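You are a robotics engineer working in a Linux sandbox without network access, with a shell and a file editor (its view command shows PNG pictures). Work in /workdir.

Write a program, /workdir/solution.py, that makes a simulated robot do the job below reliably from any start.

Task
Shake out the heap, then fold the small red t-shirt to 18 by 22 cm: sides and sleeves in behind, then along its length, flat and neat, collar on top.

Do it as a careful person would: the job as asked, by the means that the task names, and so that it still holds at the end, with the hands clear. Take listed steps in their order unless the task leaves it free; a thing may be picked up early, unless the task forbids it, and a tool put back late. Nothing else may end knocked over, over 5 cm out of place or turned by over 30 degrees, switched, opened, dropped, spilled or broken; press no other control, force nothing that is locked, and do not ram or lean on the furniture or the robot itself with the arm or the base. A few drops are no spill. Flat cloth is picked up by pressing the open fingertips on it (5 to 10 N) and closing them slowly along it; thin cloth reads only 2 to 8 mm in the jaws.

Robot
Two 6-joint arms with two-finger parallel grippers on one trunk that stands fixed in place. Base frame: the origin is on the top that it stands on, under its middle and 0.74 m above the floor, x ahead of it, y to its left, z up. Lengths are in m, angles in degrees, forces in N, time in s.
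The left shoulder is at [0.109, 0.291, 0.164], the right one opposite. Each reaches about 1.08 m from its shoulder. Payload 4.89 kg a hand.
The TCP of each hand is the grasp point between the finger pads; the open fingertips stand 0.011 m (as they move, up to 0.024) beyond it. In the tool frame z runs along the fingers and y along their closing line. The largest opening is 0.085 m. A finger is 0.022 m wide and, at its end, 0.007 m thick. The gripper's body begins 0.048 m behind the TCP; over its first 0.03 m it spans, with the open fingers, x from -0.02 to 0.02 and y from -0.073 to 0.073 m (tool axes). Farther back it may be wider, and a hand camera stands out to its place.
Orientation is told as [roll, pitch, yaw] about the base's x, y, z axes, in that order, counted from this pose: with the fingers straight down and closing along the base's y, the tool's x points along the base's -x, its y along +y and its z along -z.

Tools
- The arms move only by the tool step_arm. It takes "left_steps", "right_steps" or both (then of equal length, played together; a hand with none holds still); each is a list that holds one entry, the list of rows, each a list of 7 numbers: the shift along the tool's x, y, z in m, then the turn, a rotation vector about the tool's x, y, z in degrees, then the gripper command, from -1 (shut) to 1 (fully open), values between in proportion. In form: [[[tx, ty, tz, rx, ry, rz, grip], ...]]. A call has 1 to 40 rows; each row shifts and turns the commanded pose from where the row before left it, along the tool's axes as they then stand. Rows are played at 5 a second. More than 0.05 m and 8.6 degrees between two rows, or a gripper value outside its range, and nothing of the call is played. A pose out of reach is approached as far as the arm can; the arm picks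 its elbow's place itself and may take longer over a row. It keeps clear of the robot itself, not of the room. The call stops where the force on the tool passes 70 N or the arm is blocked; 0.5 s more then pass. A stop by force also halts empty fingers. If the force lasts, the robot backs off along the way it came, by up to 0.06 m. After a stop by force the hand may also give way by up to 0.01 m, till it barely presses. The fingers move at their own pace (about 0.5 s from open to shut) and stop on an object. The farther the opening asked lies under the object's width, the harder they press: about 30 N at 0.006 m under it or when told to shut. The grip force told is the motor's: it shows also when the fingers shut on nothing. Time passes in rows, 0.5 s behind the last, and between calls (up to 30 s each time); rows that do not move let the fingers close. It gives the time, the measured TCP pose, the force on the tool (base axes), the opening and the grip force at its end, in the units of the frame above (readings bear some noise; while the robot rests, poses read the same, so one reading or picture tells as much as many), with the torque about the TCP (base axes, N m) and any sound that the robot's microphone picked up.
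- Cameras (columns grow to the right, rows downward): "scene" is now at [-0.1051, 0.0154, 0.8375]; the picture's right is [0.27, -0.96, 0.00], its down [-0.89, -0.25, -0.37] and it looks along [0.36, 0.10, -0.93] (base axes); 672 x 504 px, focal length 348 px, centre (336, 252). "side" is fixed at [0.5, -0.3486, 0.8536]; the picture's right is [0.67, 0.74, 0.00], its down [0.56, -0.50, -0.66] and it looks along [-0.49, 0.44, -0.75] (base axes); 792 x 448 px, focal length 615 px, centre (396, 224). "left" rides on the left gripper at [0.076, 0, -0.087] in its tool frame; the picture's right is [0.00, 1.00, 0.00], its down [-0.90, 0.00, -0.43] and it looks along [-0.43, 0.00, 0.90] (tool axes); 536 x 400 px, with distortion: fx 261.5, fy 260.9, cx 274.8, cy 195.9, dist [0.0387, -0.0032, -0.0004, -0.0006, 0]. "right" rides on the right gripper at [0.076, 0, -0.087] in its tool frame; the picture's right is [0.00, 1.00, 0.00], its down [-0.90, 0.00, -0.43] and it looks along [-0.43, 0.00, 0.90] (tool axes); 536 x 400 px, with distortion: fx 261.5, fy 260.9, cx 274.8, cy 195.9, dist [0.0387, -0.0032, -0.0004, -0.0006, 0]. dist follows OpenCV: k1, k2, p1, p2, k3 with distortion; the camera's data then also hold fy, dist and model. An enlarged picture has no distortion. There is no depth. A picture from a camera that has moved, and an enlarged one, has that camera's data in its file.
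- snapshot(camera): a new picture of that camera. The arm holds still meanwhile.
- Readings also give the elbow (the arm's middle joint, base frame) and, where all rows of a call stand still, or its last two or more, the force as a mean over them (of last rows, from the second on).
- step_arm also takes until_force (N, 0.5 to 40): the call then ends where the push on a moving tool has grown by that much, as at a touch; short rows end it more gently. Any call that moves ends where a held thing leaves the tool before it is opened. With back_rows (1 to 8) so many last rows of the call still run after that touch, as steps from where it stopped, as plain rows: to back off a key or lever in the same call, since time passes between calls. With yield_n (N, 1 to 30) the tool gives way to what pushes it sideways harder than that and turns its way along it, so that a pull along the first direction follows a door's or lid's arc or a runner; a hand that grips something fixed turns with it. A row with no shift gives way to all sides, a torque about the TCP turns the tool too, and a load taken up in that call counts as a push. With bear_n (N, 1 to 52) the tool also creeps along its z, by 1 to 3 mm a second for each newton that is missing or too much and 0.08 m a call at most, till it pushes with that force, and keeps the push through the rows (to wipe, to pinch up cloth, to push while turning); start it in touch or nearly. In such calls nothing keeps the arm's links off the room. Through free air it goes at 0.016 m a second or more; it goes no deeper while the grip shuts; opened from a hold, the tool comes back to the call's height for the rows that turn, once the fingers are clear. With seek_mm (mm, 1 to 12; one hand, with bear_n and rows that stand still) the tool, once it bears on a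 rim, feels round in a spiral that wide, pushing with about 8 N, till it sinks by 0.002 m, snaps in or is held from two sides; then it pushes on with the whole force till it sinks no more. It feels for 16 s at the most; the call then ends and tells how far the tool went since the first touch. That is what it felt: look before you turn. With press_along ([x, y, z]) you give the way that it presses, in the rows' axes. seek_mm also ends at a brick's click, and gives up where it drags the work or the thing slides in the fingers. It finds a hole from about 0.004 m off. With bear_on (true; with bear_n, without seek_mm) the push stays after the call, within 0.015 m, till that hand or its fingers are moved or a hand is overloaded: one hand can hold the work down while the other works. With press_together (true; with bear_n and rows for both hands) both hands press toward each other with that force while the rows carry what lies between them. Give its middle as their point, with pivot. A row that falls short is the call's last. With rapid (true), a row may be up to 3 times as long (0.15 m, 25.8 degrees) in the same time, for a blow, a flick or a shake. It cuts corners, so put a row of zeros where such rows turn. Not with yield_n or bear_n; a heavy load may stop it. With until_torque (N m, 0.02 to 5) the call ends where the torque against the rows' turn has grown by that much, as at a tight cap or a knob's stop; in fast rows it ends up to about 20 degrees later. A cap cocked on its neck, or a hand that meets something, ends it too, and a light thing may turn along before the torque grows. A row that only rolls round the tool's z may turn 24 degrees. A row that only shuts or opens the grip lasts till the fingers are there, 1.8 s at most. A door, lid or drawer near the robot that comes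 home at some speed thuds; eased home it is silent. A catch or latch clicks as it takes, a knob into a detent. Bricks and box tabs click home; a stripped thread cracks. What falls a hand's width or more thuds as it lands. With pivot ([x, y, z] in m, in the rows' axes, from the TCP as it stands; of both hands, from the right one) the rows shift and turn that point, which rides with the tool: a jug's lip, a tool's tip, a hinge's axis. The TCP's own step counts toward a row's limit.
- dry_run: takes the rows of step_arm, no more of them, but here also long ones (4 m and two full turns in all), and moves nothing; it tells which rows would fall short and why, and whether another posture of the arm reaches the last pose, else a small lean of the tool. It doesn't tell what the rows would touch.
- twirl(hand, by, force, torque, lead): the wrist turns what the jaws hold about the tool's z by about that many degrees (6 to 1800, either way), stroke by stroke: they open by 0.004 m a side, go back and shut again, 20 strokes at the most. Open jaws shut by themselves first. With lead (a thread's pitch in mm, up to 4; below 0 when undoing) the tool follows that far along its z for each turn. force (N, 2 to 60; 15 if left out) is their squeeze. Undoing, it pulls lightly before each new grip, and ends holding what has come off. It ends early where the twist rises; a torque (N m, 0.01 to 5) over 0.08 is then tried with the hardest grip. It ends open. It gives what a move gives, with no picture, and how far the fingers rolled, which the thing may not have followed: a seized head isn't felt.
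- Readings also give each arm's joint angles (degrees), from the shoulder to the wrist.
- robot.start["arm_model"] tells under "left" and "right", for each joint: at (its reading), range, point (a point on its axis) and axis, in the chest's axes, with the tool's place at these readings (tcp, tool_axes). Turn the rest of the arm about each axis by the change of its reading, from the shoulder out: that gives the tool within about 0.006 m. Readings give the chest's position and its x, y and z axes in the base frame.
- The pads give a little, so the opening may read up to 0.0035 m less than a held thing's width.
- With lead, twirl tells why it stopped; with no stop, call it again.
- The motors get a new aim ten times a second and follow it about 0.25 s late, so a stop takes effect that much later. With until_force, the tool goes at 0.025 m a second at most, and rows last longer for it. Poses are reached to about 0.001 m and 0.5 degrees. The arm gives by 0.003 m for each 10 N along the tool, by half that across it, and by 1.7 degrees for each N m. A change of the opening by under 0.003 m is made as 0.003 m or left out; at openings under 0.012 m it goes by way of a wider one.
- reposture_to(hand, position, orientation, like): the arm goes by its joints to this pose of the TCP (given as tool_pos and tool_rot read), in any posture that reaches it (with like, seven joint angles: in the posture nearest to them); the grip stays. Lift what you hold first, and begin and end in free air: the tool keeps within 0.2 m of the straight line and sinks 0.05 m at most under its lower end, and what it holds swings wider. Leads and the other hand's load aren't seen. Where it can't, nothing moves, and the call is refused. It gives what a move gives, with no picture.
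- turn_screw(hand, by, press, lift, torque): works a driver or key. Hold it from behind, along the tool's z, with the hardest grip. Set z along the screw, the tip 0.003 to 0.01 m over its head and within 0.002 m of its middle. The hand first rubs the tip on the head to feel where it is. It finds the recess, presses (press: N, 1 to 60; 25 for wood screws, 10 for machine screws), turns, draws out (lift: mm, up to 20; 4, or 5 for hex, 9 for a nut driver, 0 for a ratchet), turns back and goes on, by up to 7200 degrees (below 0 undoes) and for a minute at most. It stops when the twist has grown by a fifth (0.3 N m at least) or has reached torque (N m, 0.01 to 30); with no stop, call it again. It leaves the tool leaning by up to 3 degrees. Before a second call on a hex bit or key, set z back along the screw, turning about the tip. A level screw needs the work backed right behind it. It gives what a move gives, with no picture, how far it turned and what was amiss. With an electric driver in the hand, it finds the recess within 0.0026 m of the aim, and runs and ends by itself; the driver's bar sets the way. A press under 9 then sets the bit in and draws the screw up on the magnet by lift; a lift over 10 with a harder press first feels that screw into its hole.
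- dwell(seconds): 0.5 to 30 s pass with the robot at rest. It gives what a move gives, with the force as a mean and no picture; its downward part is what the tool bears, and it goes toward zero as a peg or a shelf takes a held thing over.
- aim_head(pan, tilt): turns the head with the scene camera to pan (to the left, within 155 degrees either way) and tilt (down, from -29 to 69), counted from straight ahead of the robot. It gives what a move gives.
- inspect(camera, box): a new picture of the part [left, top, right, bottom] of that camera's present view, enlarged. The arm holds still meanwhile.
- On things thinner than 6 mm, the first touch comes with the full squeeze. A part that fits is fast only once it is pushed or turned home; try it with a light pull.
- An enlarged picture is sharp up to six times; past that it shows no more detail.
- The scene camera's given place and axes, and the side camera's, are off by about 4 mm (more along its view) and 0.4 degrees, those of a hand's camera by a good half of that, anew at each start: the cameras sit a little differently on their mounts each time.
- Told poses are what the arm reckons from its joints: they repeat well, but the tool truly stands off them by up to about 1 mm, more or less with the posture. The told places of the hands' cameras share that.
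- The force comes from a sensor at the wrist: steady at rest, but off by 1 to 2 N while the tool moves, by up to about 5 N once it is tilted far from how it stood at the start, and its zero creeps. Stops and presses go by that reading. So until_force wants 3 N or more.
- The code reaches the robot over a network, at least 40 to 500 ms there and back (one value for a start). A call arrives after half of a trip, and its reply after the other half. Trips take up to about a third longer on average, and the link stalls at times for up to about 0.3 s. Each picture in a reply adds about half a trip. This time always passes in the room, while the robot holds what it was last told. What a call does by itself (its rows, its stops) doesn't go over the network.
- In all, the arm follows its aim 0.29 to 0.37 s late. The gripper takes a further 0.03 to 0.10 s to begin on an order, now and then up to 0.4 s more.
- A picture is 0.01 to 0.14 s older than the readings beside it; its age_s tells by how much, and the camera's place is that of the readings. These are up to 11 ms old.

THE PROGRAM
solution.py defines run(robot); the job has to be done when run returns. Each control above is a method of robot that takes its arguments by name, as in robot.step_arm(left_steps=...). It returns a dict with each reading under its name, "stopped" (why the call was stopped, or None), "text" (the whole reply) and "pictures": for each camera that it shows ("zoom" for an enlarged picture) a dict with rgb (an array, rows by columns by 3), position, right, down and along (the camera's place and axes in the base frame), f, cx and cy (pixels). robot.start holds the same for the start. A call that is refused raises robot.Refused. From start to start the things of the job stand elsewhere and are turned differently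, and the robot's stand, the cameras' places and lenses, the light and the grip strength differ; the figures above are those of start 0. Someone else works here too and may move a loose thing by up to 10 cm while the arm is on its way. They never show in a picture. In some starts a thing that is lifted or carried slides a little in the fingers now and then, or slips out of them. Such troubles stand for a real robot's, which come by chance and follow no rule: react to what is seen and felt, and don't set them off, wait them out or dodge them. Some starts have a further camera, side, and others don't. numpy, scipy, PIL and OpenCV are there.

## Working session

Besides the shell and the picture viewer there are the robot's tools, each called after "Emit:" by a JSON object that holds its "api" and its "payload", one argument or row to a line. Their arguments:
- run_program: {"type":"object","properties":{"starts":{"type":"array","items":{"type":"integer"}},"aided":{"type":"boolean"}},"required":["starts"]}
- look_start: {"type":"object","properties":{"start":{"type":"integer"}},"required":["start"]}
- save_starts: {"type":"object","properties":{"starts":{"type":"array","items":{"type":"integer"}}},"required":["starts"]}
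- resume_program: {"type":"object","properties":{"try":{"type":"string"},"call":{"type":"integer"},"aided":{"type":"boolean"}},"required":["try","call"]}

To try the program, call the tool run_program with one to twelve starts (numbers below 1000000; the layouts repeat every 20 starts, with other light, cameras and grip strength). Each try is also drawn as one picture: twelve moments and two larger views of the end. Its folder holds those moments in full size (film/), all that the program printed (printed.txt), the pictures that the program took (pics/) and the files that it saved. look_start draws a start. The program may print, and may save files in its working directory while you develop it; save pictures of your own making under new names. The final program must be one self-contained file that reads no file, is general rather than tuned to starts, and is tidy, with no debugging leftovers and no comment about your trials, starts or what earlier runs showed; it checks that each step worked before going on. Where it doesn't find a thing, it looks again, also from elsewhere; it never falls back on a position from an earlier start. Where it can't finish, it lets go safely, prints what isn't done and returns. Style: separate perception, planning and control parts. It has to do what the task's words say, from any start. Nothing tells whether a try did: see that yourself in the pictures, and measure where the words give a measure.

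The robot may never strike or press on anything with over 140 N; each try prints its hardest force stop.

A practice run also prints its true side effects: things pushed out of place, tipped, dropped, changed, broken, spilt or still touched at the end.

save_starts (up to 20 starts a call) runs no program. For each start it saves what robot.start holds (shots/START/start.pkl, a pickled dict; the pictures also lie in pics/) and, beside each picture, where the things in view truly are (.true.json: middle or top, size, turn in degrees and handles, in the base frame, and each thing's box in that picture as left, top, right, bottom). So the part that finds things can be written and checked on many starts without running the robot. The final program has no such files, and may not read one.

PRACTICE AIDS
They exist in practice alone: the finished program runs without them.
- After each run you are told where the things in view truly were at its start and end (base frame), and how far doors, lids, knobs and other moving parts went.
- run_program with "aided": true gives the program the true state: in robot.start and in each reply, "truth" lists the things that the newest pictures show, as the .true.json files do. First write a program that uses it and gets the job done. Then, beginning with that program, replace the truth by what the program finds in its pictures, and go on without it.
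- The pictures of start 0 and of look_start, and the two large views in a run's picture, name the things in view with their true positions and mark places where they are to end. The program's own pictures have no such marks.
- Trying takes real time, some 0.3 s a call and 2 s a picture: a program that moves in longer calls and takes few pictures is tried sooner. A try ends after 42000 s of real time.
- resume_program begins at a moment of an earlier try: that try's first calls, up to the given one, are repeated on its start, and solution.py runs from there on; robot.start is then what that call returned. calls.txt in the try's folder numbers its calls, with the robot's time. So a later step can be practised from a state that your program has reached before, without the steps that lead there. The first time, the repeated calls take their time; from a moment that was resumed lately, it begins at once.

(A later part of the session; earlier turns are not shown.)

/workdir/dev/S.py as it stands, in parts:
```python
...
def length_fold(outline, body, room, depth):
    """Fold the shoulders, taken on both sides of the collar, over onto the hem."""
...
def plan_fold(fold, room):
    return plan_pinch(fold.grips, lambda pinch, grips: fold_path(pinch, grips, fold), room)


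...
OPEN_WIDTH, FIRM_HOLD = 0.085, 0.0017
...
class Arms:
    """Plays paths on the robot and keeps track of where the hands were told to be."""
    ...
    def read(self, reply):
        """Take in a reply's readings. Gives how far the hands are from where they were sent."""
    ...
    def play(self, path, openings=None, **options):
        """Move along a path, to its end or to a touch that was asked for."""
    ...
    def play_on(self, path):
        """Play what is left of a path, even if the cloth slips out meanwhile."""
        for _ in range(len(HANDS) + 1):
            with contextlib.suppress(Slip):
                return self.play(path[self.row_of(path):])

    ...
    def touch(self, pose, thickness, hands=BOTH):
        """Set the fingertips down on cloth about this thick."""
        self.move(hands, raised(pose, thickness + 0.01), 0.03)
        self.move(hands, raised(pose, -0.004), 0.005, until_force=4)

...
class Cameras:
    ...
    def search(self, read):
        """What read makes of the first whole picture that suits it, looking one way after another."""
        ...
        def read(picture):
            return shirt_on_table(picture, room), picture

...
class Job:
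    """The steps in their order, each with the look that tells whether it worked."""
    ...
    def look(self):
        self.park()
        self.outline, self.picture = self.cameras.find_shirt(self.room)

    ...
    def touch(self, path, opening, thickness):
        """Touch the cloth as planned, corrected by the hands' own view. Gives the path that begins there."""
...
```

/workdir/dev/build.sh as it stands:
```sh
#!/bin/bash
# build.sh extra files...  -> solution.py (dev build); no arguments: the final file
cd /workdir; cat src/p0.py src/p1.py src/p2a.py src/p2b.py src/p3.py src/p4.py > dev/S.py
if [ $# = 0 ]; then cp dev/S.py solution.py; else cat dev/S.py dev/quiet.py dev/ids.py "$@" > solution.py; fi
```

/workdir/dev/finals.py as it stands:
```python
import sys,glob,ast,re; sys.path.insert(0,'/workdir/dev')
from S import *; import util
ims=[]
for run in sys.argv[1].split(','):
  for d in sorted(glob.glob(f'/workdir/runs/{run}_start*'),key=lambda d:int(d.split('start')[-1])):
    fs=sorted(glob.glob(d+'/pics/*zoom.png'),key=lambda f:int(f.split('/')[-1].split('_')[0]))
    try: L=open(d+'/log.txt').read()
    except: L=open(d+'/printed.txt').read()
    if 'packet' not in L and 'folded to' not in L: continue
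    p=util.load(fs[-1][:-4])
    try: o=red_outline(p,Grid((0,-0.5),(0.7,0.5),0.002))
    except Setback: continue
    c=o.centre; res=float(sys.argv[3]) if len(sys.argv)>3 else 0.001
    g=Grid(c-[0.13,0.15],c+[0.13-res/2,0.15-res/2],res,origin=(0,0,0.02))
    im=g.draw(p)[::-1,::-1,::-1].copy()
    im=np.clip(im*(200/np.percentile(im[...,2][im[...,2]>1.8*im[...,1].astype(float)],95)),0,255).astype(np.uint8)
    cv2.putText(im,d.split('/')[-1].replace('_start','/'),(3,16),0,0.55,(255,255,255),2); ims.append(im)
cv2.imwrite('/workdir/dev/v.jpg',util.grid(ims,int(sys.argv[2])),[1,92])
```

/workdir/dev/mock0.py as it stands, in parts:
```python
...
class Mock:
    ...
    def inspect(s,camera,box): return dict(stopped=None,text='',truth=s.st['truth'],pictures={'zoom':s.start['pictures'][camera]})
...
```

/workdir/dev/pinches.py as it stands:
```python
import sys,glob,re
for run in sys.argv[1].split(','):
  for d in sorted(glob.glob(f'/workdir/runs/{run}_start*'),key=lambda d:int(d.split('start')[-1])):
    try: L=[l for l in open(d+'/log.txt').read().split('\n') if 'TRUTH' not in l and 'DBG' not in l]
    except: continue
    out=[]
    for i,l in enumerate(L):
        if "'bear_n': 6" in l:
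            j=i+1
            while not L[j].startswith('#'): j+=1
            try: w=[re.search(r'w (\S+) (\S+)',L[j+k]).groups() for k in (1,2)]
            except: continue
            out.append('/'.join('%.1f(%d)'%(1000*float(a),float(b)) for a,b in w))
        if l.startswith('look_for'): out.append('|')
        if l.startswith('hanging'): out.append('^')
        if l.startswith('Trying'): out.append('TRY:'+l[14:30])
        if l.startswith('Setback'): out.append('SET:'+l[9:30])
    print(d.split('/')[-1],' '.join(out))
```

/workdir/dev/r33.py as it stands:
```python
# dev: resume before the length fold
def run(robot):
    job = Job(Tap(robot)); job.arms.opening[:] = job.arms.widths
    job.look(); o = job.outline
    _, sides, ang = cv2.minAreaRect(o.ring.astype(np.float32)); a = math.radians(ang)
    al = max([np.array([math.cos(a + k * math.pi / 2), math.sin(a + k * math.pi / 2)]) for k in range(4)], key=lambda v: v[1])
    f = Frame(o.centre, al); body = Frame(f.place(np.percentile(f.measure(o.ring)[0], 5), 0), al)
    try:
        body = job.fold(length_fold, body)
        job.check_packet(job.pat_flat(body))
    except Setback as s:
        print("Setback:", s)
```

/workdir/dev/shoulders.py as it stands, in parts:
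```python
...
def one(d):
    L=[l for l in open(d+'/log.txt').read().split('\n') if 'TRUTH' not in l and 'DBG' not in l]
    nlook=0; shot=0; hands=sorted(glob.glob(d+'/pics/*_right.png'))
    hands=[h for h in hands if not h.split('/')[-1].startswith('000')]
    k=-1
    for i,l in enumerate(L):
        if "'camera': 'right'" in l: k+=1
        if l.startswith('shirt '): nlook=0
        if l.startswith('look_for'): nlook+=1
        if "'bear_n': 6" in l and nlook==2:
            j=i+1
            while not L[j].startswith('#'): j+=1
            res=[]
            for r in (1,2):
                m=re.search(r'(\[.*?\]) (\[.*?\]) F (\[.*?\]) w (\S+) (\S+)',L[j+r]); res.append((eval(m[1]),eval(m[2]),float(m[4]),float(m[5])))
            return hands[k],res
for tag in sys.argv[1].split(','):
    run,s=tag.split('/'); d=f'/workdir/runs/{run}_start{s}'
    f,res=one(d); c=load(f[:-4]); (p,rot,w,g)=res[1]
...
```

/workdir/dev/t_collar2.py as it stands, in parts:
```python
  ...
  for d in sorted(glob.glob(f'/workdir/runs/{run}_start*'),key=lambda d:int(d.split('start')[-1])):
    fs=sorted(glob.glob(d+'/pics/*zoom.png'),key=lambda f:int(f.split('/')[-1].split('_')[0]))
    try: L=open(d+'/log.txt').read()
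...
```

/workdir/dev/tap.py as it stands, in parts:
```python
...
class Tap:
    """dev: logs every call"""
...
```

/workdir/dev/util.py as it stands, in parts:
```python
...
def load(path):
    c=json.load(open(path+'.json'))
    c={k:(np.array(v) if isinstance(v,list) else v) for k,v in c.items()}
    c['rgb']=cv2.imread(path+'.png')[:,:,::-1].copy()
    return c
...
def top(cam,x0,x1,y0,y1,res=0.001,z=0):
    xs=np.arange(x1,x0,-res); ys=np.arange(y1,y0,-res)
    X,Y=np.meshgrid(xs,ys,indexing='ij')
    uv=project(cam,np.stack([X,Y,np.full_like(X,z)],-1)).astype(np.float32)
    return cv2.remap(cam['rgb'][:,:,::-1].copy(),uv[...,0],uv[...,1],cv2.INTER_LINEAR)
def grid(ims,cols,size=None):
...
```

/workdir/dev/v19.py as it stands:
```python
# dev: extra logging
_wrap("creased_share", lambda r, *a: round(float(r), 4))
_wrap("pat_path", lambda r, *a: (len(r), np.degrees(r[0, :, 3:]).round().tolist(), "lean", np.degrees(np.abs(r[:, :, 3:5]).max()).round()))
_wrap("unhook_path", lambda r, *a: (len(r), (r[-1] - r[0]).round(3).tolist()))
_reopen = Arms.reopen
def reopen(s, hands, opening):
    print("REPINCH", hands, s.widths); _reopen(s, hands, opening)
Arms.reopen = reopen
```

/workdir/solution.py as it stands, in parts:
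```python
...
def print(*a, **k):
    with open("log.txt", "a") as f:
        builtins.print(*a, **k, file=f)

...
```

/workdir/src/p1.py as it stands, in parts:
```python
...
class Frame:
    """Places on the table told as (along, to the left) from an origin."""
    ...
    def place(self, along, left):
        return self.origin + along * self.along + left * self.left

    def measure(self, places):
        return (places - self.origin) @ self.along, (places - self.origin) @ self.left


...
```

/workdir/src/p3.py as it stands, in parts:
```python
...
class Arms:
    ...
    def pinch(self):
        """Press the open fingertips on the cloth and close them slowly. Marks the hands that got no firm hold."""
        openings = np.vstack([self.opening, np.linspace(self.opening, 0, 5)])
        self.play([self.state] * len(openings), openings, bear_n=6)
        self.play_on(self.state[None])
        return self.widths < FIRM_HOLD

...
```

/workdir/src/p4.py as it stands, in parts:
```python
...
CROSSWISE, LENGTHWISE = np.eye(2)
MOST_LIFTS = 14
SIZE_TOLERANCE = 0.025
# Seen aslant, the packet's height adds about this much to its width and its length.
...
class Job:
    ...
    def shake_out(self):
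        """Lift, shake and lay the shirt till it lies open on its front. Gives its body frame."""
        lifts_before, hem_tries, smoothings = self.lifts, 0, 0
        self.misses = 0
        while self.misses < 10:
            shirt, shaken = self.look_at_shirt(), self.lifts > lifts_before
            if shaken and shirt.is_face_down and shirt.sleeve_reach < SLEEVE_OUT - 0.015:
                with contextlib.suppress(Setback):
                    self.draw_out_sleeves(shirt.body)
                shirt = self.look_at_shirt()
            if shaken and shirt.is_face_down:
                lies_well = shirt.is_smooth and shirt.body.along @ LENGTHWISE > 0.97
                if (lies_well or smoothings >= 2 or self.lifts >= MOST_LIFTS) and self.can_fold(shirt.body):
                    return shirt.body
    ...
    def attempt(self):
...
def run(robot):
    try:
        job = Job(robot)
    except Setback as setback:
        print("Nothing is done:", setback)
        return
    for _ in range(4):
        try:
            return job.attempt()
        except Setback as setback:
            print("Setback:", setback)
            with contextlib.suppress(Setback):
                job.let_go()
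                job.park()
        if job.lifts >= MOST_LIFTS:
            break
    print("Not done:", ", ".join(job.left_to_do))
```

```bash
cd /workdir; python dev/pinches.py 033,034; for d in runs/033_start118 runs/034_start120; do echo == $d; grep -v "TRUTH\|DBG" $d/log.txt | grep -A3 "bear_n" | cut -c1-160; grep -E "REPINCH|Trying|Setback|folded|collar_seam|packet_size|look_for|cloth_shift" $d/log.txt | cut -c1-200; grep TRUTH $d/log.txt | tail -2 | grep -o "'top_z': [0-9.]*"; done; python dev/finals.py 033,034 2 0.0005
```

```text
033_start118 3.2(42)/4.3(13) | |
034_start120 3.7(38)/0.0(21) 3.2(39)/6.9(17) | |
== runs/033_start118
#11 step_arm 6 {'bear_n': 6} real 276 clock 202.3 
      l [0.3034, 0.2101, 0.0272] [-4.0, -2.9, -0.2] F [-0.4, 0.4, 7.2] w 0.0032 43.1
      r [0.4413, 0.1986, 0.0281] [4.0, -2.6, 179.8] F [-0.5, -0.8, 6.7] w 0.0043 14.0
#12 step_arm 1 {} real 56 clock 203.7 
cloth_shift ([-0.011, 0.003], 0.942) cpu 0.0
look_for misfit 0.0094 moved [-0.023  0.   ] turn -0.2 edges [86, 93, 94] [85, 89, 97] along [0.006 0.011 0.226 0.228]
look_for misfit 0.0028 moved [ 0.002 -0.001] turn 1.2 edges [88, 93, 92] [85, 93, 92] along [0.006 0.009 0.229 0.23 ]
packet_size [0.1917, 0.2197, 0.9454] cpu 0.0
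collar_seam 0.0398 cpu 0.3
The shirt is folded to 17.7 by 21.5 cm
'top_z': 0.051
'top_z': 0.046
== runs/034_start120
#10 step_arm 6 {'bear_n': 6} real 225 clock 162.6 
      l [0.2197, 0.1749, 0.0279] [-4.0, 0.1, 5.2] F [-0.6, -1.1, 6.4] w 0.0037 38.6
      r [0.3603, 0.1827, 0.0297] [-3.9, 10.1, 5.1] F [-0.1, -0.5, 5.4] w 0.0 20.8
#11 step_arm 1 {} real 30 clock 163.6 
--
#16 step_arm 6 {'bear_n': 6} real 218 clock 176.8 
      l [0.2201, 0.1742, 0.028] [-4.1, 0.1, 5.2] F [-1.0, 0.8, 5.8] w 0.0032 38.5
      r [0.3601, 0.1825, 0.029] [-4.1, 10.2, 5.0] F [0.0, -1.1, 6.2] w 0.0069 17.1
#17 step_arm 1 {} real 29 clock 177.8 
cloth_shift ([0.001, 0.002], 0.966) cpu 0.0
REPINCH [False  True] [0.0037 0.    ]
look_for misfit 0.0097 moved [ 0.011 -0.014] turn 1.4 edges [92, 94, 96] [90, 93, 94] along [0.002 0.011 0.224 0.224]
look_for misfit 0.0019 moved [ 0.002 -0.002] turn 0.9 edges [94, 95, 96] [93, 95, 95] along [0.003 0.01  0.227 0.227]
packet_size [0.1932, 0.2242, 0.9409] cpu 0.0
collar_seam 0.0439 cpu 0.2
The shirt is folded to 17.8 by 21.9 cm
'top_z': 0.039
'top_z': 0.033
```

View /workdir/dev/v.jpg

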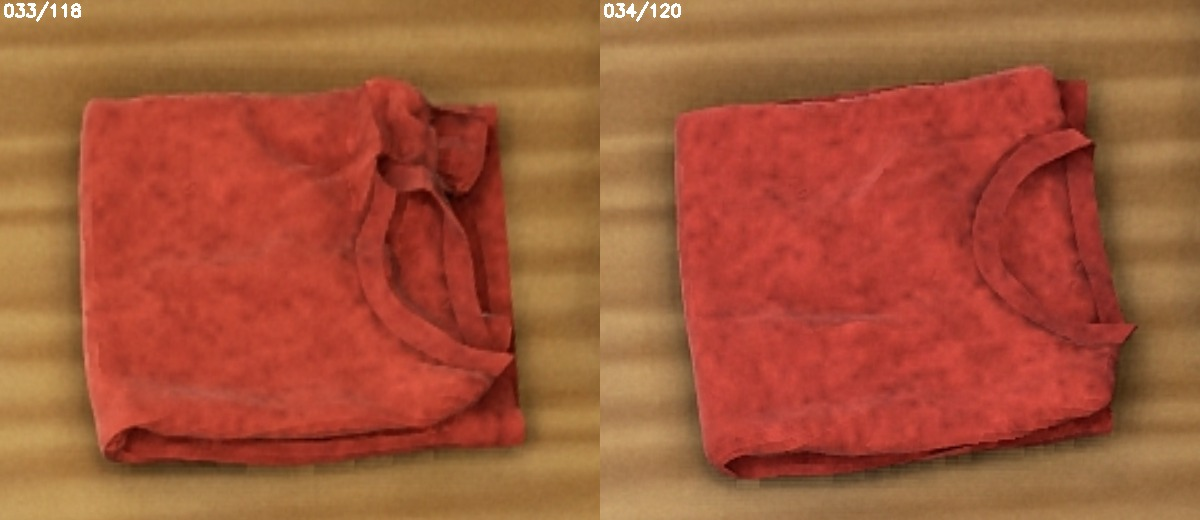

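```bash
cd /workdir && cat > dev/r35.py <<'EOF'
# dev: the length fold's pinch alone
def run(robot):
    r = Tap(robot); job = Job(r); job.arms.opening[:] = job.arms.widths
    job.look(); o = job.outline
    _, sides, ang = cv2.minAreaRect(o.ring.astype(np.float32)); a = math.radians(ang)
    al = max([np.array([math.cos(a + k * math.pi / 2), math.sin(a + k * math.pi / 2)]) for k in range(4)], key=lambda v: v[1])
    f = Frame(o.centre, al); body = Frame(f.place(np.percentile(f.measure(o.ring)[0], 5), 0), al)
    fold = length_fold(o, body, job.room, 0)
    path = job.touch(plan_fold(fold, job.room), fold.opening, 0.015)
    shot = lambda: r.inspect(camera="right", box=[150, 130, 400, 330])
    shot()
    A = job.arms
    op = np.vstack([A.opening, np.linspace(A.opening, 0, 5)])
    A.play([A.state] * len(op), op, bear_n=BEAR)
    shot()
    A.play(path[1:3]); shot()
EOF
echo "BEAR = 6" > dev/v20.py; dev/build.sh dev/tap.py dev/log.py dev/v19.py dev/r35.py dev/v20.py; python -c "import solution"
```

```text
(no output)
```

Emit:
{"api": "resume_program", "payload": {
  "try": "032_start120",
  "call": 64,
  "aided": true
}}

```text
start 120: the program ran to its end; ended at 164 s after 14 calls; force stops 0; side effects: wj tee is still touched; picture: runs/035_start120/film.png
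truly, at the start (base frame, m): small red t-shirt middle [0.188, 0.07, 0.032], its own corners (two of the hem, then the upper outer ends) [[0.109, 0.066, 0.001], [0.181, 0.075, 0.001], [0.237, -0.028, 0.001], [0.133, 0.147, 0.001]], the middle of its top edge [0.272, 0.048, 0.005], 20% lying open; welcome sign middle [0.567, -0.114, 0.025], turned -90.0 degrees
truly, at the end (base frame, m): small red t-shirt middle [0.298, 0.003, 0.01], its own corners (two of the hem, then the upper outer ends) [[0.343, -0.213, 0.015], [0.299, -0.213, 0.017], [0.332, 0.125, 0.017], [0.242, 0.095, 0.021]], the middle of its top edge [0.264, 0.162, 0.035], 48% lying open; welcome sign middle [0.567, -0.114, 0.025], turned -90.0 degrees
```

```bash
cd /workdir; cat > dev/pv.py <<'EOF'
import sys,glob; sys.path.insert(0,'/workdir/dev')
from util import *
ims=[]
for d in sys.argv[1:]:
    d=glob.glob(f'/workdir/runs/{d}_start*')[0]
    for f in sorted(glob.glob(d+'/pics/*zoom.png'))[-3:]:
        im=cv2.imread(f); cv2.putText(im,d.split('/')[-1]+' '+f.split('/')[-1][:3],(5,25),0,0.8,(255,255,255),2); ims.append(im)
cv2.imwrite('/workdir/dev/v.jpg',grid(ims,3,(500,400)),[1,88])
EOF
python dev/pv.py 035; grep -v "TRUTH\|DBG" runs/035_start120/log.txt | tail -19 | cut -c1-170
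```

```text
      r [0.3569, 0.1811, 0.115] [-5.3, 9.5, 5.3] F [0.6, 0.0, 0.4] w 0.0405 0.1
#6 snapshot  {'camera': 'left'} real 1 clock None 
#7 snapshot  {'camera': 'right'} real 1 clock None 
cloth_shift ([0.001, 0.002], 0.967) cpu 0.0
#8 step_arm 3 {} real 8 clock 152.8 
      l [0.2198, 0.1757, 0.0498] [-3.9, 0.3, 5.0] F [0.4, 0.2, 1.0] w 0.0405 0.0
      r [0.3598, 0.181, 0.0494] [-3.8, 10.4, 5.5] F [0.7, 0.2, 0.5] w 0.0405 0.0
#9 step_arm 6 {'until_force': 4} real 33 clock 154.8 stopped in row 6 (right hand): the force on the tool changed by as much as was asked; the commanded pose now lies on 
      l [0.2197, 0.1753, 0.0265] [-3.9, 0.3, 5.0] F [0.0, 0.0, 0.8] w 0.0405 0.0
      r [0.3599, 0.1823, 0.027] [-3.9, 10.3, 5.5] F [0.0, -0.1, 2.7] w 0.0405 1.1
#10 inspect  {'camera': 'right', 'box': [150, 130, 400, 330]} real 6 clock None 
#11 step_arm 6 {'bear_n': 6} real 210 clock 162.9 
      l [0.22, 0.1745, 0.0277] [-4.1, 0.4, 5.0] F [0.4, 1.6, 4.8] w 0.0032 39.0
      r [0.3604, 0.1827, 0.0297] [-3.8, 10.0, 5.5] F [1.8, 0.2, 5.8] w 0.0 17.1
#12 inspect  {'camera': 'right', 'box': [150, 130, 400, 330]} real 6 clock None 
#13 step_arm 2 {} real 37 clock 164.3 
      l [0.2211, 0.132, 0.0794] [-2.9, -2.2, 5.0] F [0.5, 0.9, 0.3] w 0.0032 39.1
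      r [0.3622, 0.1387, 0.0759] [-4.3, 8.2, 5.3] F [0.6, 0.1, 0.5] w 0.0 16.9
#14 inspect  {'camera': 'right', 'box': [150, 130, 400, 330]} real 5 clock None 
```

View /workdir/dev/v.jpg

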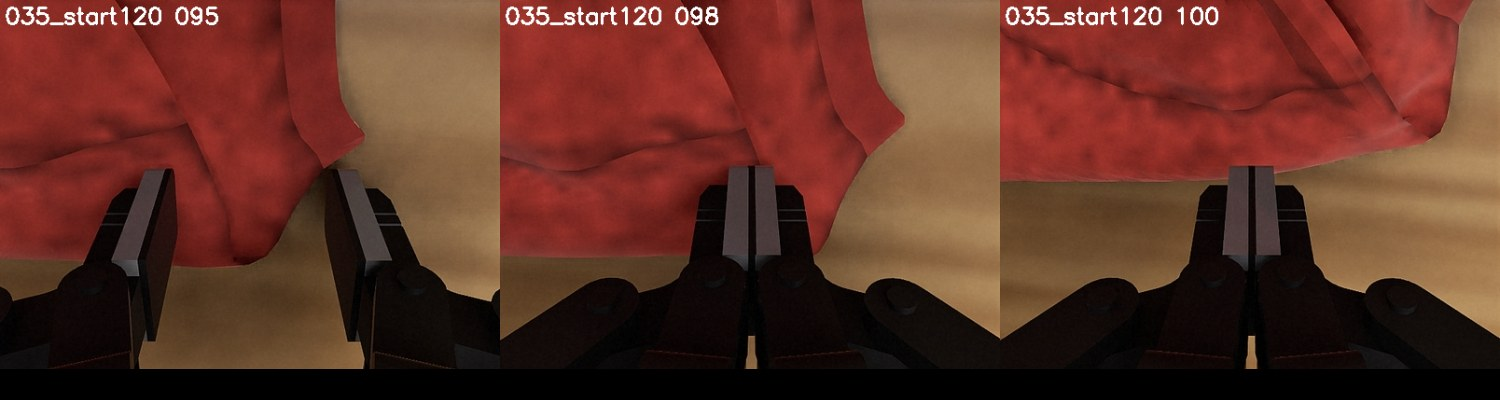

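```bash
cd /workdir && grep -n "SHOULDER_INSET\|LENGTH_OPENING" src_old_01*/p2b.py src_old_023/p2b.py | grep " = 0" ; echo "SHOULDER_TILT = math.radians(7.5)" > dev/v20.py; dev/build.sh dev/tap.py dev/log.py dev/v19.py dev/r33.py dev/v20.py; python -c "import solution"
```

```text
src_old_013/p2b.py:12:LENGTH_OPENING, LENGTH_SWEEP = 0.04, 0.06
src_old_015/p2b.py:12:LENGTH_OPENING, LENGTH_SWEEP = 0.04, 0.06
src_old_018/p2b.py:13:LENGTH_OPENING, LENGTH_SWEEP = 0.04, 0.06
src_old_018/p2b.py:15:SHOULDER_INSET, SHOULDER_TILT, SHOULDER_REST = 0.014, 0.12, 0.02
src_old_023/p2b.py:12:LENGTH_OPENING, LENGTH_SWEEP = 0.04, 0.06
src_old_023/p2b.py:13:SHOULDER_INSET, SHOULDER_REST = 0.017, 0.02
```

```bash
cd /workdir && grep -n -i "tilt" src_old_018/p2b.py src_old_018/p3.py src_old_018/p4.py src_old_015/p2b.py | cut -c1-220; sed -n '/^def length_fold/,/^$/p' src_old_018/p2b.py; head -40 dev/r20.py; cat dev/v17.py dev/v18.py | head -50; for r in 019 020 021; do echo == $r; grep -v "TRUTH\|DBG" runs/${r}_start27/log.txt | grep -A2 "bear_n" | cut -c1-140| head -8; done; grep -c . runs/018_start20/log.txt; grep -h "TILT" runs/018_start20/solution.py runs/015_start*/solution.py runs/022_start32/solution.py | sort | uniq -c
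```

```text
src_old_018/p2b.py:7:# tilt: how the jaws' line rises along its heading.
src_old_018/p2b.py:8:Grip = namedtuple("Grip", "place closing goal tilt", defaults=[None, 0.0])
src_old_018/p2b.py:14:# At the thick shoulders the jaws are tilted, so that the outer finger reaches the table and stops the edge.
src_old_018/p2b.py:15:SHOULDER_INSET, SHOULDER_TILT, SHOULDER_REST = 0.014, 0.12, 0.02
src_old_018/p2b.py:82:def make_fold(places, rests, line, inward, opening, sweep, tilt=0.0):
src_old_018/p2b.py:89:    grips = [Grip(place, heading(inward), goal, tilt) for place, goal in zip(places, goals)]
src_old_018/p2b.py:117:    return make_fold(places, [SHOULDER_REST] * 2, line, -body.along, LENGTH_OPENING, LENGTH_SWEEP, SHOULDER_TILT)
src_old_018/p2b.py:220:        pinch = np.array([[*grip.place, 0, grip.tilt * math.cos(flip), 0, wrap(grip.closing - math.pi / 2 + flip)]
src_old_018/p3.py:125:            self.robot.aim_head(pan=aim[0], tilt=aim[1])
def length_fold(outline, body, room, depth):
    """Fold the shoulders, taken on both sides of the collar, over onto the hem."""
    middle = (side_reach(outline, body, 1) - side_reach(outline, body, -1)) / 2
    places = []
    for side in (1, -1):
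        top = outline.edge(body, body.along, body.place(0, middle + side * 0.063))
        places.append(body.place(top - SHOULDER_INSET - depth / 2, middle + side * 0.068))
    low = np.percentile(body.measure(outline.ring)[0], 5)
    line = body.place(low + FOLDED_LENGTH + LENGTH_ROLL, 0)
    return make_fold(places, [SHOULDER_REST] * 2, line, -body.along, LENGTH_OPENING, LENGTH_SWEEP, SHOULDER_TILT)

# dev: watch the release of the length fold
def run(robot):
    r = Tap(robot); arms = Arms(r); cams = Cameras(r)
    arms.opening[:] = 0; arms.read(robot.start)
    print("state", arms.state.round(4).tolist(), arms.widths)
    def shots():
        cams.snapshot("left"); cams.snapshot("right")
        r.inspect(camera="scene", box=[300, 220, 440, 330])
    shots()
    arms.release(0.016); shots()
    way = np.r_[0.0, -1.0, 0, 0, 0, 0]; s0 = arms.state.copy()
    for k in (2, 5):
        arms.play([s0 + 0.012 * j * way for j in range(1 if k == 2 else 3, k + 1)], 0.031); shots()
    arms.play([raised(arms.state, 0.02), raised(arms.state, 0.04), raised(arms.state, 0.06)]); shots()

def variant(i):
    global SHOULDER_INSET, LENGTH_OPENING, SHOULDER_REST, MOST_LIFTS
    a, b, c = (.018, .04, .02), (.015, .04, .02), (.018, .04, .024)
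    V = (a, b, c)[(i or 0) % 3]
    print("variant", i, V)
    SHOULDER_INSET, LENGTH_OPENING, SHOULDER_REST = V
    MOST_LIFTS = 6
_wrap("creased_share", lambda r, *a: round(float(r), 4))
_check = Job.check_packet
def check_packet(s, body):
    try:
        _check(s, body)
    except Setback as e:
        print("CHECK FAILED", e)
    c = s.outline.centre
    s.cameras.enlarged([[*(c + [a, b]), 0] for a in (-.15, .15) for b in (-.17, .17)])
Job.check_packet = check_packet
_carry_over = Job.carry_over
def carry_over(s, fold):
    if fold.sweep < 0.05: return _carry_over(s, fold)
    play = s.arms.play
    def seen(*a, **k):
        play(*a, **k)
        if "until_force" in k or s.arms.opening.max() < 0.035 and "bear_n" not in k: [s.cameras.snapshot(h) for h in HANDS]
    s.arms.play = seen
    try: _carry_over(s, fold)
    finally: del s.arms.play
Job.carry_over = carry_over
_reopen = Arms.reopen
def reopen(s, hands, opening):
    print("REPINCH", hands, s.widths); _reopen(s, hands, opening)
Arms.reopen = reopen

# dev: forced drops and restarts
EVENT = [None]
def variant(i):
    global MOST_LIFTS
    MOST_LIFTS = 9
    # (pinch number, call after it, share of its rows, hands) or ("restart", folds done)
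    # calls after a lift's pinch: 1 settle, 2 lift, 3 stretch, 4 shake, 5 lay; after a fold's: 2, 3 arch
    EVENT[0] = {44: (2, 4, 0.5, "r"), 45: (2, 5, 0.7, "l"), 46: (2, 2, 0.6, "l"), 47: (1, 4, 0.5, "l"), 48: (2, 4, 0.5, "lr"), 49: (1, 2, 0.5, "r"),
                50: ("fold", 3, 3, 0.4, "l"), 51: ("fold", 1, 3, 0.3, "r"), 52: ("fold", 2, 3, 0.3, "l"), 53: ("fold", 3, 3, 0.2, "lr"),
                54: ("restart", 3), 55: (2, 5, 0.3, "r")}.get(i, (2, 4, 0.5, "r"))
    print("variant", i, EVENT[0])
_get = Tap.__getattr__
COUNT = {"pinch": 0, "after": 0, "folds": 0}
def _getattr(s, name):
    call = _get(s, name)
    if name != "step_arm": return call
== 019
#15 step_arm 6 {'bear_n': 6} real 172 clock 159.9 
      l [0.2933, 0.2044, 0.0281] [0.0, -3.3, -0.9] F [1.6, -0.3, 6.0] w 0.0036 29.9
      r [0.4309, 0.1954, 0.0283] [0.0, -2.6, 179.3] F [1.1, -0.7, 5.4] w 0.0031 11.9
== 020
#11 step_arm 6 {'bear_n': 6} real 189 clock 158.8 
      l [0.2925, 0.1976, 0.0282] [0.0, -3.6, -1.0] F [1.3, -0.3, 6.2] w 0.0045 29.6
      r [0.4307, 0.1892, 0.0284] [0.2, -2.5, 178.9] F [0.5, -1.2, 7.1] w 0.0036 11.6
== 021
#8 step_arm 2 {'bear_n': 12, 'bear_on': True} real 36 clock 189.7 
      l [0.3556, -0.0275, 0.0227] [-4.5, 16.6, -89.2] F [2.4, -0.3, 6.5] w 0.086 2.7
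      r [0.301, -0.1293, 0.0845] [9.7, 6.9, -87.8] F [0.0, -0.3, 0.4] w 0.0305 0.0
--
#10 step_arm  {'bear_n': 2} real 77 clock 194.9 
      l [0.3538, -0.0311, 0.0201] [-4.6, 16.0, -88.1] F [-0.7, -15.4, 7.6] w 0.086 0.3
      r [0.2925, -0.1984, 0.0316] [10.0, 8.1, -87.8] F [3.1, 18.3, 2.4] w 0.0305 0.1
--
263
      1     SHOULDER_INSET, LENGTH_OPENING, SHOULDER_TILT, SHOULDER_REST = V
      1     global SHOULDER_INSET, LENGTH_OPENING, SHOULDER_TILT, SHOULDER_REST, MOST_LIFTS
      1     return make_fold(places, [SHOULDER_REST] * 2, line, -body.along, LENGTH_OPENING, LENGTH_SWEEP, SHOULDER_TILT)
      1 SHOULDER_INSET, SHOULDER_TILT, SHOULDER_REST = 0.014, 0.12, 0.02
```

```bash
cd /workdir && for s in 20 21 22 23 24 25 26 27 28 29 30 31; do echo "== $s"; grep -v "TRUTH\|DBG" runs/018_start$s/log.txt | awk '/^look_for/{n++} /^shirt /{n=0} n==2' | grep -A2 "bear_n" | grep -v "^--" | cut -c1-125 | head -6; done
```

```text
== 20
#64 step_arm 6 {'bear_n': 6} real 229 clock 141.8 
      l [0.232, 0.193, 0.0273] [-4.6, 1.8, 2.3] F [-0.5, -0.2, 6.2] w 0.002 24.0
      r [0.372, 0.1887, 0.0278] [-4.6, 11.7, 2.3] F [0.3, -2.2, 5.9] w 0.0 23.2
== 21
#80 step_arm 6 {'bear_n': 6} real 430 clock 179.0 
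      l [0.2689, 0.212, 0.0276] [-4.8, -0.6, 2.2] F [0.7, -1.7, 6.0] w 0.0071 4.0
      r [0.4097, 0.2109, 0.0283] [-4.6, 9.2, 2.4] F [-0.7, -0.9, 6.2] w 0.0041 10.4
== 22
#72 step_arm 6 {'bear_n': 6} real 520 clock 171.0 
      l [0.282, 0.2121, 0.0272] [-7.0, -0.5, 0.1] F [0.5, -0.2, 6.2] w 0.0029 30.9
      r [0.4216, 0.2093, 0.0281] [-7.0, 8.9, -0.1] F [-1.0, -2.0, 7.0] w 0.0008 2.0
== 23
#88 step_arm 6 {'bear_n': 6} real 162 clock 213.6 
      l [0.2744, 0.2235, 0.0281] [-0.1, -2.0, 2.3] F [-0.7, -1.3, 5.6] w 0.002 31.6
      r [0.4136, 0.2124, 0.0283] [0.0, 7.0, 2.5] F [-0.9, 1.0, 6.1] w 0.0 25.0
== 24
#64 step_arm 6 {'bear_n': 6} real 297 clock 158.6 
      l [0.2923, 0.2107, 0.0282] [0.1, -5.0, 1.4] F [0.9, 1.3, 6.0] w 0.003 11.1
      r [0.4324, 0.2041, 0.0284] [0.0, 5.4, 1.2] F [-0.6, -0.5, 6.4] w 0.0033 16.5
== 25
#79 step_arm 6 {'bear_n': 6} real 369 clock 208.1 
      l [0.2705, 0.2075, 0.0275] [-7.2, -0.9, 3.4] F [1.2, -2.1, 7.3] w 0.0032 13.0
      r [0.4101, 0.2109, 0.0273] [-6.7, 8.9, 3.6] F [-0.3, 1.5, 4.7] w 0.004 6.9
== 26
#87 step_arm 6 {'bear_n': 6} real 371 clock 226.4 
      l [0.3742, 0.2124, 0.0285] [-8.1, 24.5, 0.5] F [0.0, 0.1, 6.4] w 0.0 1.4
      r [0.2297, 0.2269, 0.0261] [-8.0, 5.4, 1.3] F [-0.5, 0.2, 6.5] w 0.002 25.0
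== 27
#65 step_arm 6 {'bear_n': 6} real 374 clock 155.6 
      l [0.2934, 0.2118, 0.0274] [-4.8, -2.6, -0.8] F [-1.5, -0.1, 6.1] w 0.0028 29.6
      r [0.4313, 0.2036, 0.0275] [4.7, -2.5, 178.9] F [-1.0, 0.8, 6.7] w 0.0081 3.2
== 28
#95 step_arm 6 {'bear_n': 6} real 312 clock 217.9 
      l [0.3167, 0.1982, 0.0284] [-5.0, 15.5, 4.1] F [0.9, -0.6, 6.0] w 0.0084 4.6
      r [0.1729, 0.1939, 0.0278] [-4.7, -2.2, 16.7] F [0.2, -1.8, 6.1] w 0.0024 21.8
== 29
#88 step_arm 6 {'bear_n': 6} real 592 clock 202.2 
      l [0.2803, 0.2197, 0.0268] [-6.7, 1.0, -0.7] F [1.3, -0.6, 6.3] w 0.0033 9.7
      r [0.4176, 0.2065, 0.0279] [6.9, -4.2, 179.4] F [-1.7, -1.7, 6.8] w 0.0033 44.4
== 30
#73 step_arm 6 {'bear_n': 6} real 457 clock 182.1 
      l [0.3136, 0.2212, 0.0281] [0.1, -2.3, -0.3] F [1.4, -1.0, 6.0] w 0.0028 6.1
      r [0.4514, 0.1985, 0.0285] [-0.3, -1.5, 179.6] F [0.3, 1.1, 4.9] w 0.0024 9.9
== 31
#88 step_arm 6 {'bear_n': 6} real 402 clock 210.2 
      l [0.3074, 0.2355, 0.0272] [-7.9, -2.8, 0.4] F [-0.7, -0.3, 6.2] w 0.0021 13.7
      r [0.4473, 0.2157, 0.0272] [-7.8, 6.0, 0.3] F [0.2, -1.2, 6.6] w 0.0083 4.5
```

```bash
cd /workdir && cat > dev/shoulders2.py <<'EOF'
import sys,glob,re; sys.path.insert(0,'/workdir/dev')
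from util import *
ims=[]
def one(d):
    L=[l for l in open(d+'/log.txt').read().split('\n') if 'TRUTH' not in l and 'DBG' not in l]
    nlook=0; H=[[h for h in sorted(glob.glob(d+f'/pics/*_{s}.png')) if not h.split('/')[-1].startswith('000')] for s in ('left','right')]
    k=-1
    for i,l in enumerate(L):
        if "'camera': 'right'" in l: k+=1
        if l.startswith('shirt '): nlook=0
        if l.startswith('look_for'): nlook+=1
        if "'bear_n': 6" in l and nlook==2:
            res=[]
            for r in (1,2):
                m=re.search(r'(\[.*?\]) (\[.*?\]) F (\[.*?\]) w (\S+) (\S+)',L[i+r]); res.append((eval(m[1]),eval(m[2]),float(m[4]),float(m[5])))
            return [h[k] for h in H],res
for tag in sys.argv[1].split(','):
    run,s=tag.split('/'); d=f'/workdir/runs/{run}_start{s}'
    fs,res=one(d); parts=[]
    for f,(p,rot,w,g),far in zip(fs,res,(0,1)):
        c=load(f[:-4]); R=0.0005; box=(p[0]-(0.06 if far else 0.035),p[0]+(0.035 if far else 0.06),p[1]-0.055,p[1]+0.05)
        im=top(c,*box,R,0.006); gg=im.astype(float); m=((gg[...,1]<0.56*gg[...,2])&(gg[...,2]>35))
        im=np.clip(im*(180/np.median(gg[...,2][m])),0,255).astype(np.uint8)
        yaw=np.radians(rot[2]); cl=np.array([-np.sin(yaw),np.cos(yaw)]); wd=np.array([cl[1],-cl[0]])
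        tip=np.array(p[:2])-0.0247*np.sin(np.radians(rot[1]))*np.array([np.cos(yaw),np.sin(yaw)])
        for sg in (1,-1):
            q=[tip+sg*(0.02+a)*cl+b*wd for a,b in ((0,-.011),(0,.011),(.007,.011),(.007,-.011))]
            cv2.polylines(im,[np.array([[(box[3]-y)/R,(box[1]-x)/R] for x,y in q]).round().astype(np.int32)],True,(255,255,0),1)
        cv2.putText(im,(tag if far else '')+f' {1000*w:.1f} p{rot[1]:.0f}',(3,15 if far else 180),0,0.5,(0,0,0) if w>0.0018 else (255,0,0),2); parts.append(im[:190,:210])
    ims.append(np.vstack(parts[::-1]))
cv2.imwrite('/workdir/dev/v.jpg',grid(ims,int(sys.argv[2])),[1,90])
EOF
python dev/shoulders2.py 032/112,032/113,032/114,032/115,032/116,032/117,032/118,032/119,032/120,032/121,032/126,032/129,023/50,023/53,023/44,023/45 8
```

```text
(no output)
```

View /workdir/dev/v.jpg

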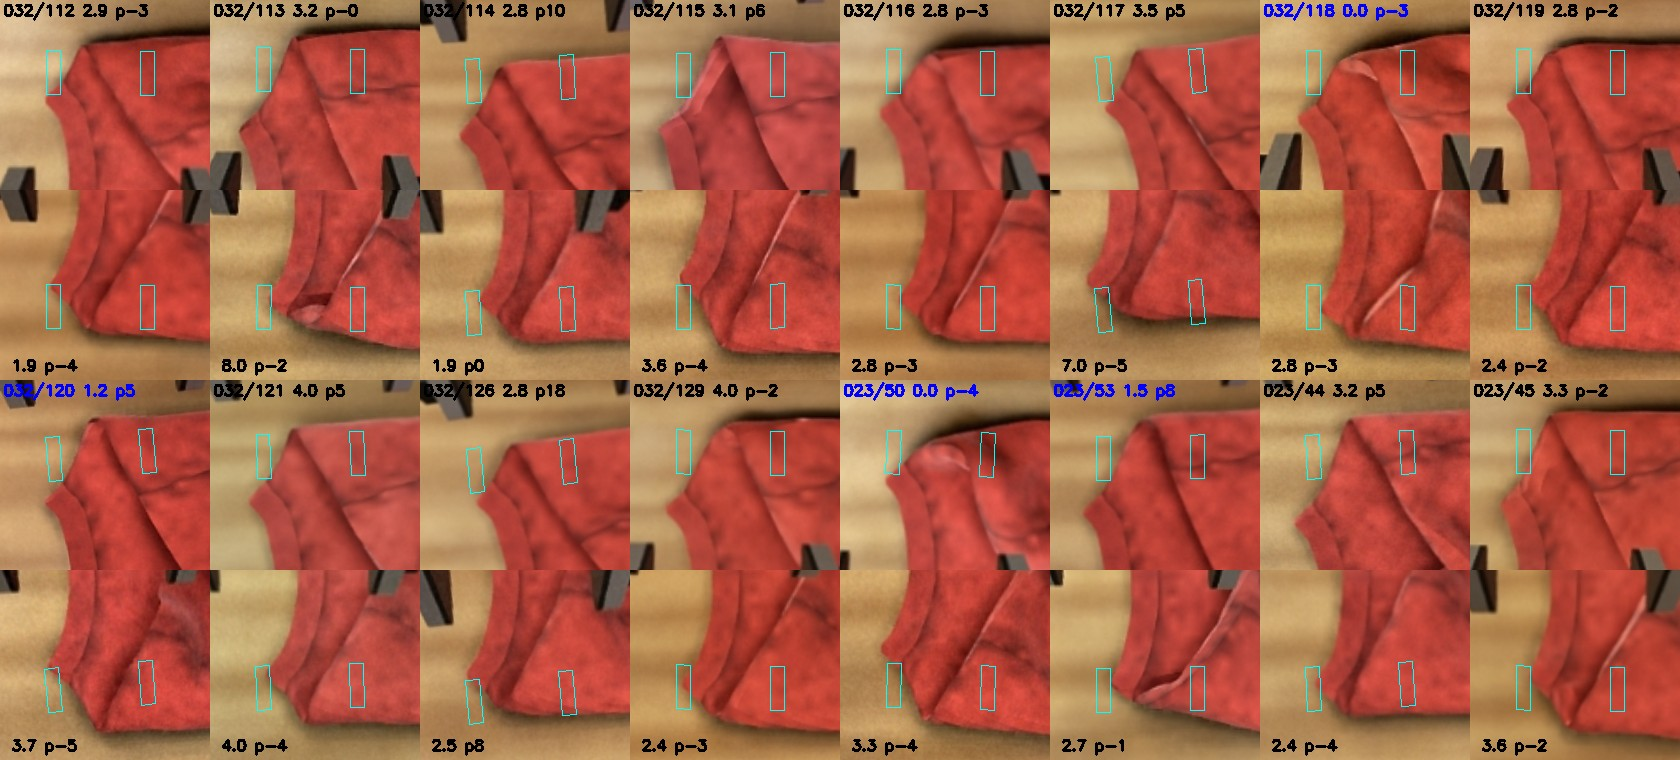

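```bash
cd /workdir && cat > dev/v20.py <<'EOF'
SHOULDER_TILT = 0.0
def pinch(self):
    openings = np.vstack([self.opening, np.linspace(self.opening, 0, 5)])
    self.play([self.state] * len(openings), openings, bear_n=9)
    self.play_on(self.state[None])
    return self.widths < FIRM_HOLD
Arms.pinch = pinch
EOF
sed -i "s/if \"'bear_n': 6\" in l:/if re.search(\"'bear_n': [6-9]\",l):/" dev/pinches.py; dev/build.sh dev/tap.py dev/log.py dev/v19.py dev/r33.py dev/v20.py; python -c "import solution"
```

```text
(no output)
```

Emit:
{"api": "resume_program", "payload": {
  "try": "032_start120",
  "call": 64,
  "aided": true
}}

```text
start 120: the program ran to its end; ended at 210 s after 29 calls; force stops 0; side effects: none; picture: runs/036_start120/film.png
truly, at the start (base frame, m): small red t-shirt middle [0.188, 0.07, 0.032], its own corners (two of the hem, then the upper outer ends) [[0.109, 0.066, 0.001], [0.181, 0.075, 0.001], [0.237, -0.028, 0.001], [0.133, 0.147, 0.001]], the middle of its top edge [0.272, 0.048, 0.005], 20% lying open; welcome sign middle [0.567, -0.114, 0.025], turned -90.0 degrees
truly, at the end (base frame, m): small red t-shirt middle [0.312, -0.091, 0.012], its own corners (two of the hem, then the upper outer ends) [[0.347, -0.199, 0.014], [0.301, -0.199, 0.016], [0.354, -0.103, 0.022], [0.355, -0.113, 0.009]], the middle of its top edge [0.325, -0.185, 0.011], 27% lying open; ironing basket middle [0.41, -0.398, 0.045], turned -1.0 degrees; welcome sign middle [0.567, -0.114, 0.025], turned -90.0 degrees
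```

Emit:
{"api": "resume_program", "payload": {
  "try": "032_start118",
  "call": 64,
  "aided": true
}}

```text
start 118: the program ran to its end; ended at 245 s after 24 calls; force stops 0; side effects: none; picture: runs/037_start118/film.png
truly, at the start (base frame, m): small red t-shirt middle [0.238, 0.07, 0.032], its own corners (two of the hem, then the upper outer ends) [[0.159, 0.066, 0.001], [0.231, 0.075, 0.001], [0.287, -0.028, 0.001], [0.183, 0.147, 0.001]], the middle of its top edge [0.322, 0.048, 0.005], 20% lying open; welcome sign middle [0.617, -0.114, 0.025], turned -90.0 degrees
truly, at the end (base frame, m): small red t-shirt middle [0.372, -0.069, 0.012], its own corners (two of the hem, then the upper outer ends) [[0.439, -0.184, 0.017], [0.342, -0.192, 0.015], [0.417, -0.057, 0.023], [0.394, -0.068, 0.005]], the middle of its top edge [0.356, -0.153, 0.012], 28% lying open; ironing basket middle [0.475, -0.403, 0.045], turned -2.0 degrees; welcome sign middle [0.617, -0.114, 0.025], turned -90.0 degrees
```

```bash
cd /workdir; python dev/pinches.py 036,037; for d in runs/036_start120 runs/037_start118; do echo == $d; grep -v "TRUTH\|DBG" $d/log.txt | grep -A2 "bear_n" | cut -c1-130; grep -E "REPINCH|Trying|Setback|folded|collar_seam|look_for" $d/log.txt | cut -c1-200; grep TRUTH $d/log.txt | tail -2 | grep -o "'top_z': [0-9.]*"; done; python dev/finals.py 036,037 2 0.0006
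```

```text
036_start120 3.7(38)/0.0(24) 3.7(39)/3.7(10) | |
037_start118 2.8(20)/2.8(9) | |
== runs/036_start120
#10 step_arm 6 {'bear_n': 9} real 100 clock 158.3 
      l [0.2187, 0.1728, 0.0279] [-0.1, -5.1, 5.1] F [0.6, 0.0, 8.8] w 0.0037 38.9
      r [0.3584, 0.1798, 0.0285] [0.1, 4.7, 5.3] F [-1.4, -2.2, 9.3] w 0.0 24.0
--
#16 step_arm 6 {'bear_n': 9} real 262 clock 172.6 
      l [0.2191, 0.1723, 0.0278] [-0.2, -5.0, 5.1] F [-0.4, 1.0, 9.9] w 0.0037 39.1
      r [0.3581, 0.18, 0.0291] [0.3, 4.9, 5.2] F [-1.2, -0.7, 9.4] w 0.0037 10.4
REPINCH [False  True] [0.0037 0.    ]
look_for misfit 0.0075 moved [ 0.015 -0.008] turn 0.7 edges [90, 91, 93] [89, 92, 92] along [0.006 0.009 0.227 0.228]
look_for misfit 0.0013 moved [ 0.001 -0.001] turn 0.7 edges [91, 92, 94] [88, 93, 92] along [0.004 0.008 0.229 0.23 ]
collar_seam 0.0376 cpu 0.2
The shirt is folded to 17.3 by 22.0 cm
'top_z': 0.044
'top_z': 0.038
== runs/037_start118
#11 step_arm 6 {'bear_n': 9} real 204 clock 202.2 
      l [0.3044, 0.2084, 0.0275] [-0.1, -3.5, -0.1] F [1.4, -2.0, 8.4] w 0.0028 19.8
      r [0.4426, 0.1963, 0.0282] [-0.4, -2.7, -179.8] F [0.4, 0.9, 8.6] w 0.0028 8.5
look_for misfit 0.0090 moved [-0.     0.004] turn -2.9 edges [89, 95, 96] [87, 90, 100] along [0.003 0.008 0.231 0.233]
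look_for misfit 0.0026 moved [ 0.001 -0.001] turn 0.7 edges [89, 95, 94] [85, 94, 99] along [0.003 0.006 0.233 0.234]
collar_seam 0.0409 cpu 0.2
The shirt is folded to 18.2 by 22.2 cm
'top_z': 0.05
'top_z': 0.042
```

View /workdir/dev/v.jpg

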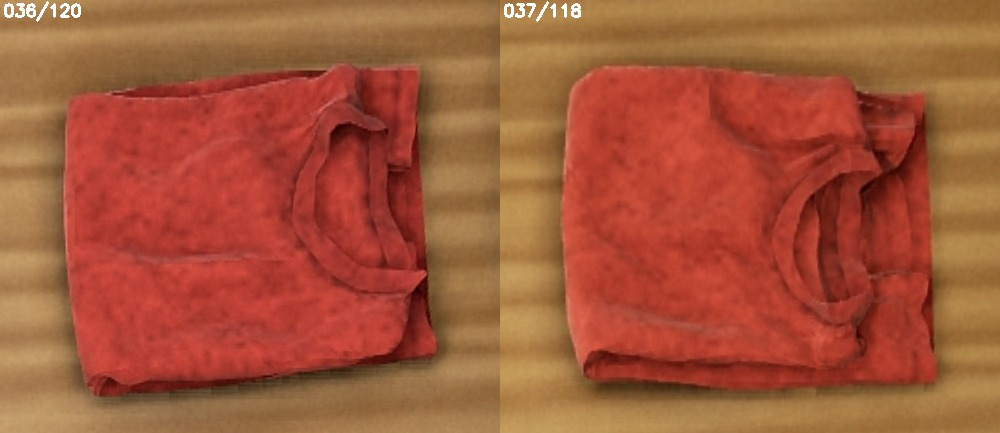

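```bash
cd /workdir && cp src_old_032/p2b.py src/p2b.py && python - <<'EOF'
p='/workdir/src/p3.py'; s=open(p).read()
assert "bear_n=6" in s
s=s.replace("bear_n=6","bear_n=8")
open(p,'w').write(s)
p='/workdir/src/p4.py'; s=open(p).read()
def rep(a,b):
    global s
    assert s.count(a)==1,a
    s=s.replace(a,b)
rep("MOST_LIFTS = 14\n","MOST_ATTEMPTS, MOST_LIFTS = 3, 14\n")
rep('''        lifts_before, hem_tries, smoothings = self.lifts, 0, 0
        self.misses = 0
''','''        self.lifts = self.misses = hem_tries = smoothings = 0
''')
rep("self.lifts > lifts_before","self.lifts > 0")
rep("    for _ in range(4):\n        try:\n            return job.attempt()","    for _ in range(MOST_ATTEMPTS):\n        try:\n            return job.attempt()")
rep('''        if job.lifts >= MOST_LIFTS:
            break
    print("Not done''','''    print("Not done''')
open(p,'w').write(s)
EOF
diff -r src_old_032 src; echo 'collar_seam = (lambda f: lambda *a: f(*a) + 1)(collar_seam)' > dev/v20.py; dev/build.sh dev/tap.py dev/dbg.py dev/log.py dev/v19.py dev/v20.py; dev/mk.sh "0 1 2" "4 6 10" | tail; dev/build.sh; python -m pyflakes solution.py 2>&1 | head; awk 'length>120' solution.py | wc -l; python -c "import solution"; cp solution.py dev/clean_038.py
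```

```text
diff -r src_old_032/p1.py src/p1.py
278a279,285
> def collar_seam(picture, outline, body):
>     """How clearly the front's collar shows on top of the folded shirt, at the end where the hem lies."""
>     packet = Frame(outline.centre, -body.along)
>     return max(front_seam(picture, Frame(packet.place(along, left), packet.along))
>                for along in np.arange(0.07, 0.125, 0.01) for left in (-0.012, 0, 0.012))
> 
> 
diff -r src_old_032/p3.py src/p3.py
7c7
< OPEN_WIDTH, FIRM_HOLD = 0.085, 0.0012
---
> OPEN_WIDTH, FIRM_HOLD = 0.085, 0.0017
102c102
<         self.play([self.state] * len(openings), openings, bear_n=6)
---
>         self.play([self.state] * len(openings), openings, bear_n=8)
diff -r src_old_032/p4.py src/p4.py
11c11
< MOST_LIFTS = 14
---
> MOST_ATTEMPTS, MOST_LIFTS = 3, 14
136,137c136
<         lifts_before, hem_tries, smoothings = self.lifts, 0, 0
<         self.misses = 0
---
>         self.lifts = self.misses = hem_tries = smoothings = 0
139c138
<             shirt, shaken = self.look_at_shirt(), self.lifts > lifts_before
---
>             shirt, shaken = self.look_at_shirt(), self.lifts > 0
222a222,223
>         if collar_seam(self.picture, self.outline, body) < 0.031:
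>             raise Setback("the collar does not lie flat on top")
240c241
<     for _ in range(4):
---
>     for _ in range(MOST_ATTEMPTS):
248,249d248
<         if job.lifts >= MOST_LIFTS:
<             break
== mock 2 clock 173.0
The shirt is folded to 17.0 by 23.4 cm
The shirt is folded to 17.0 by 23.5 cm
The shirt is folded to 17.0 by 23.5 cm
== mock 4 clock 209.8
== mock 6 clock 213.0
== mock 10 clock 212.4
The shirt is folded to 17.1 by 23.5 cm
The shirt is folded to 17.0 by 23.6 cm
The shirt is folded to 17.1 by 23.5 cm
python3.13: No module named pyflakes
0
```

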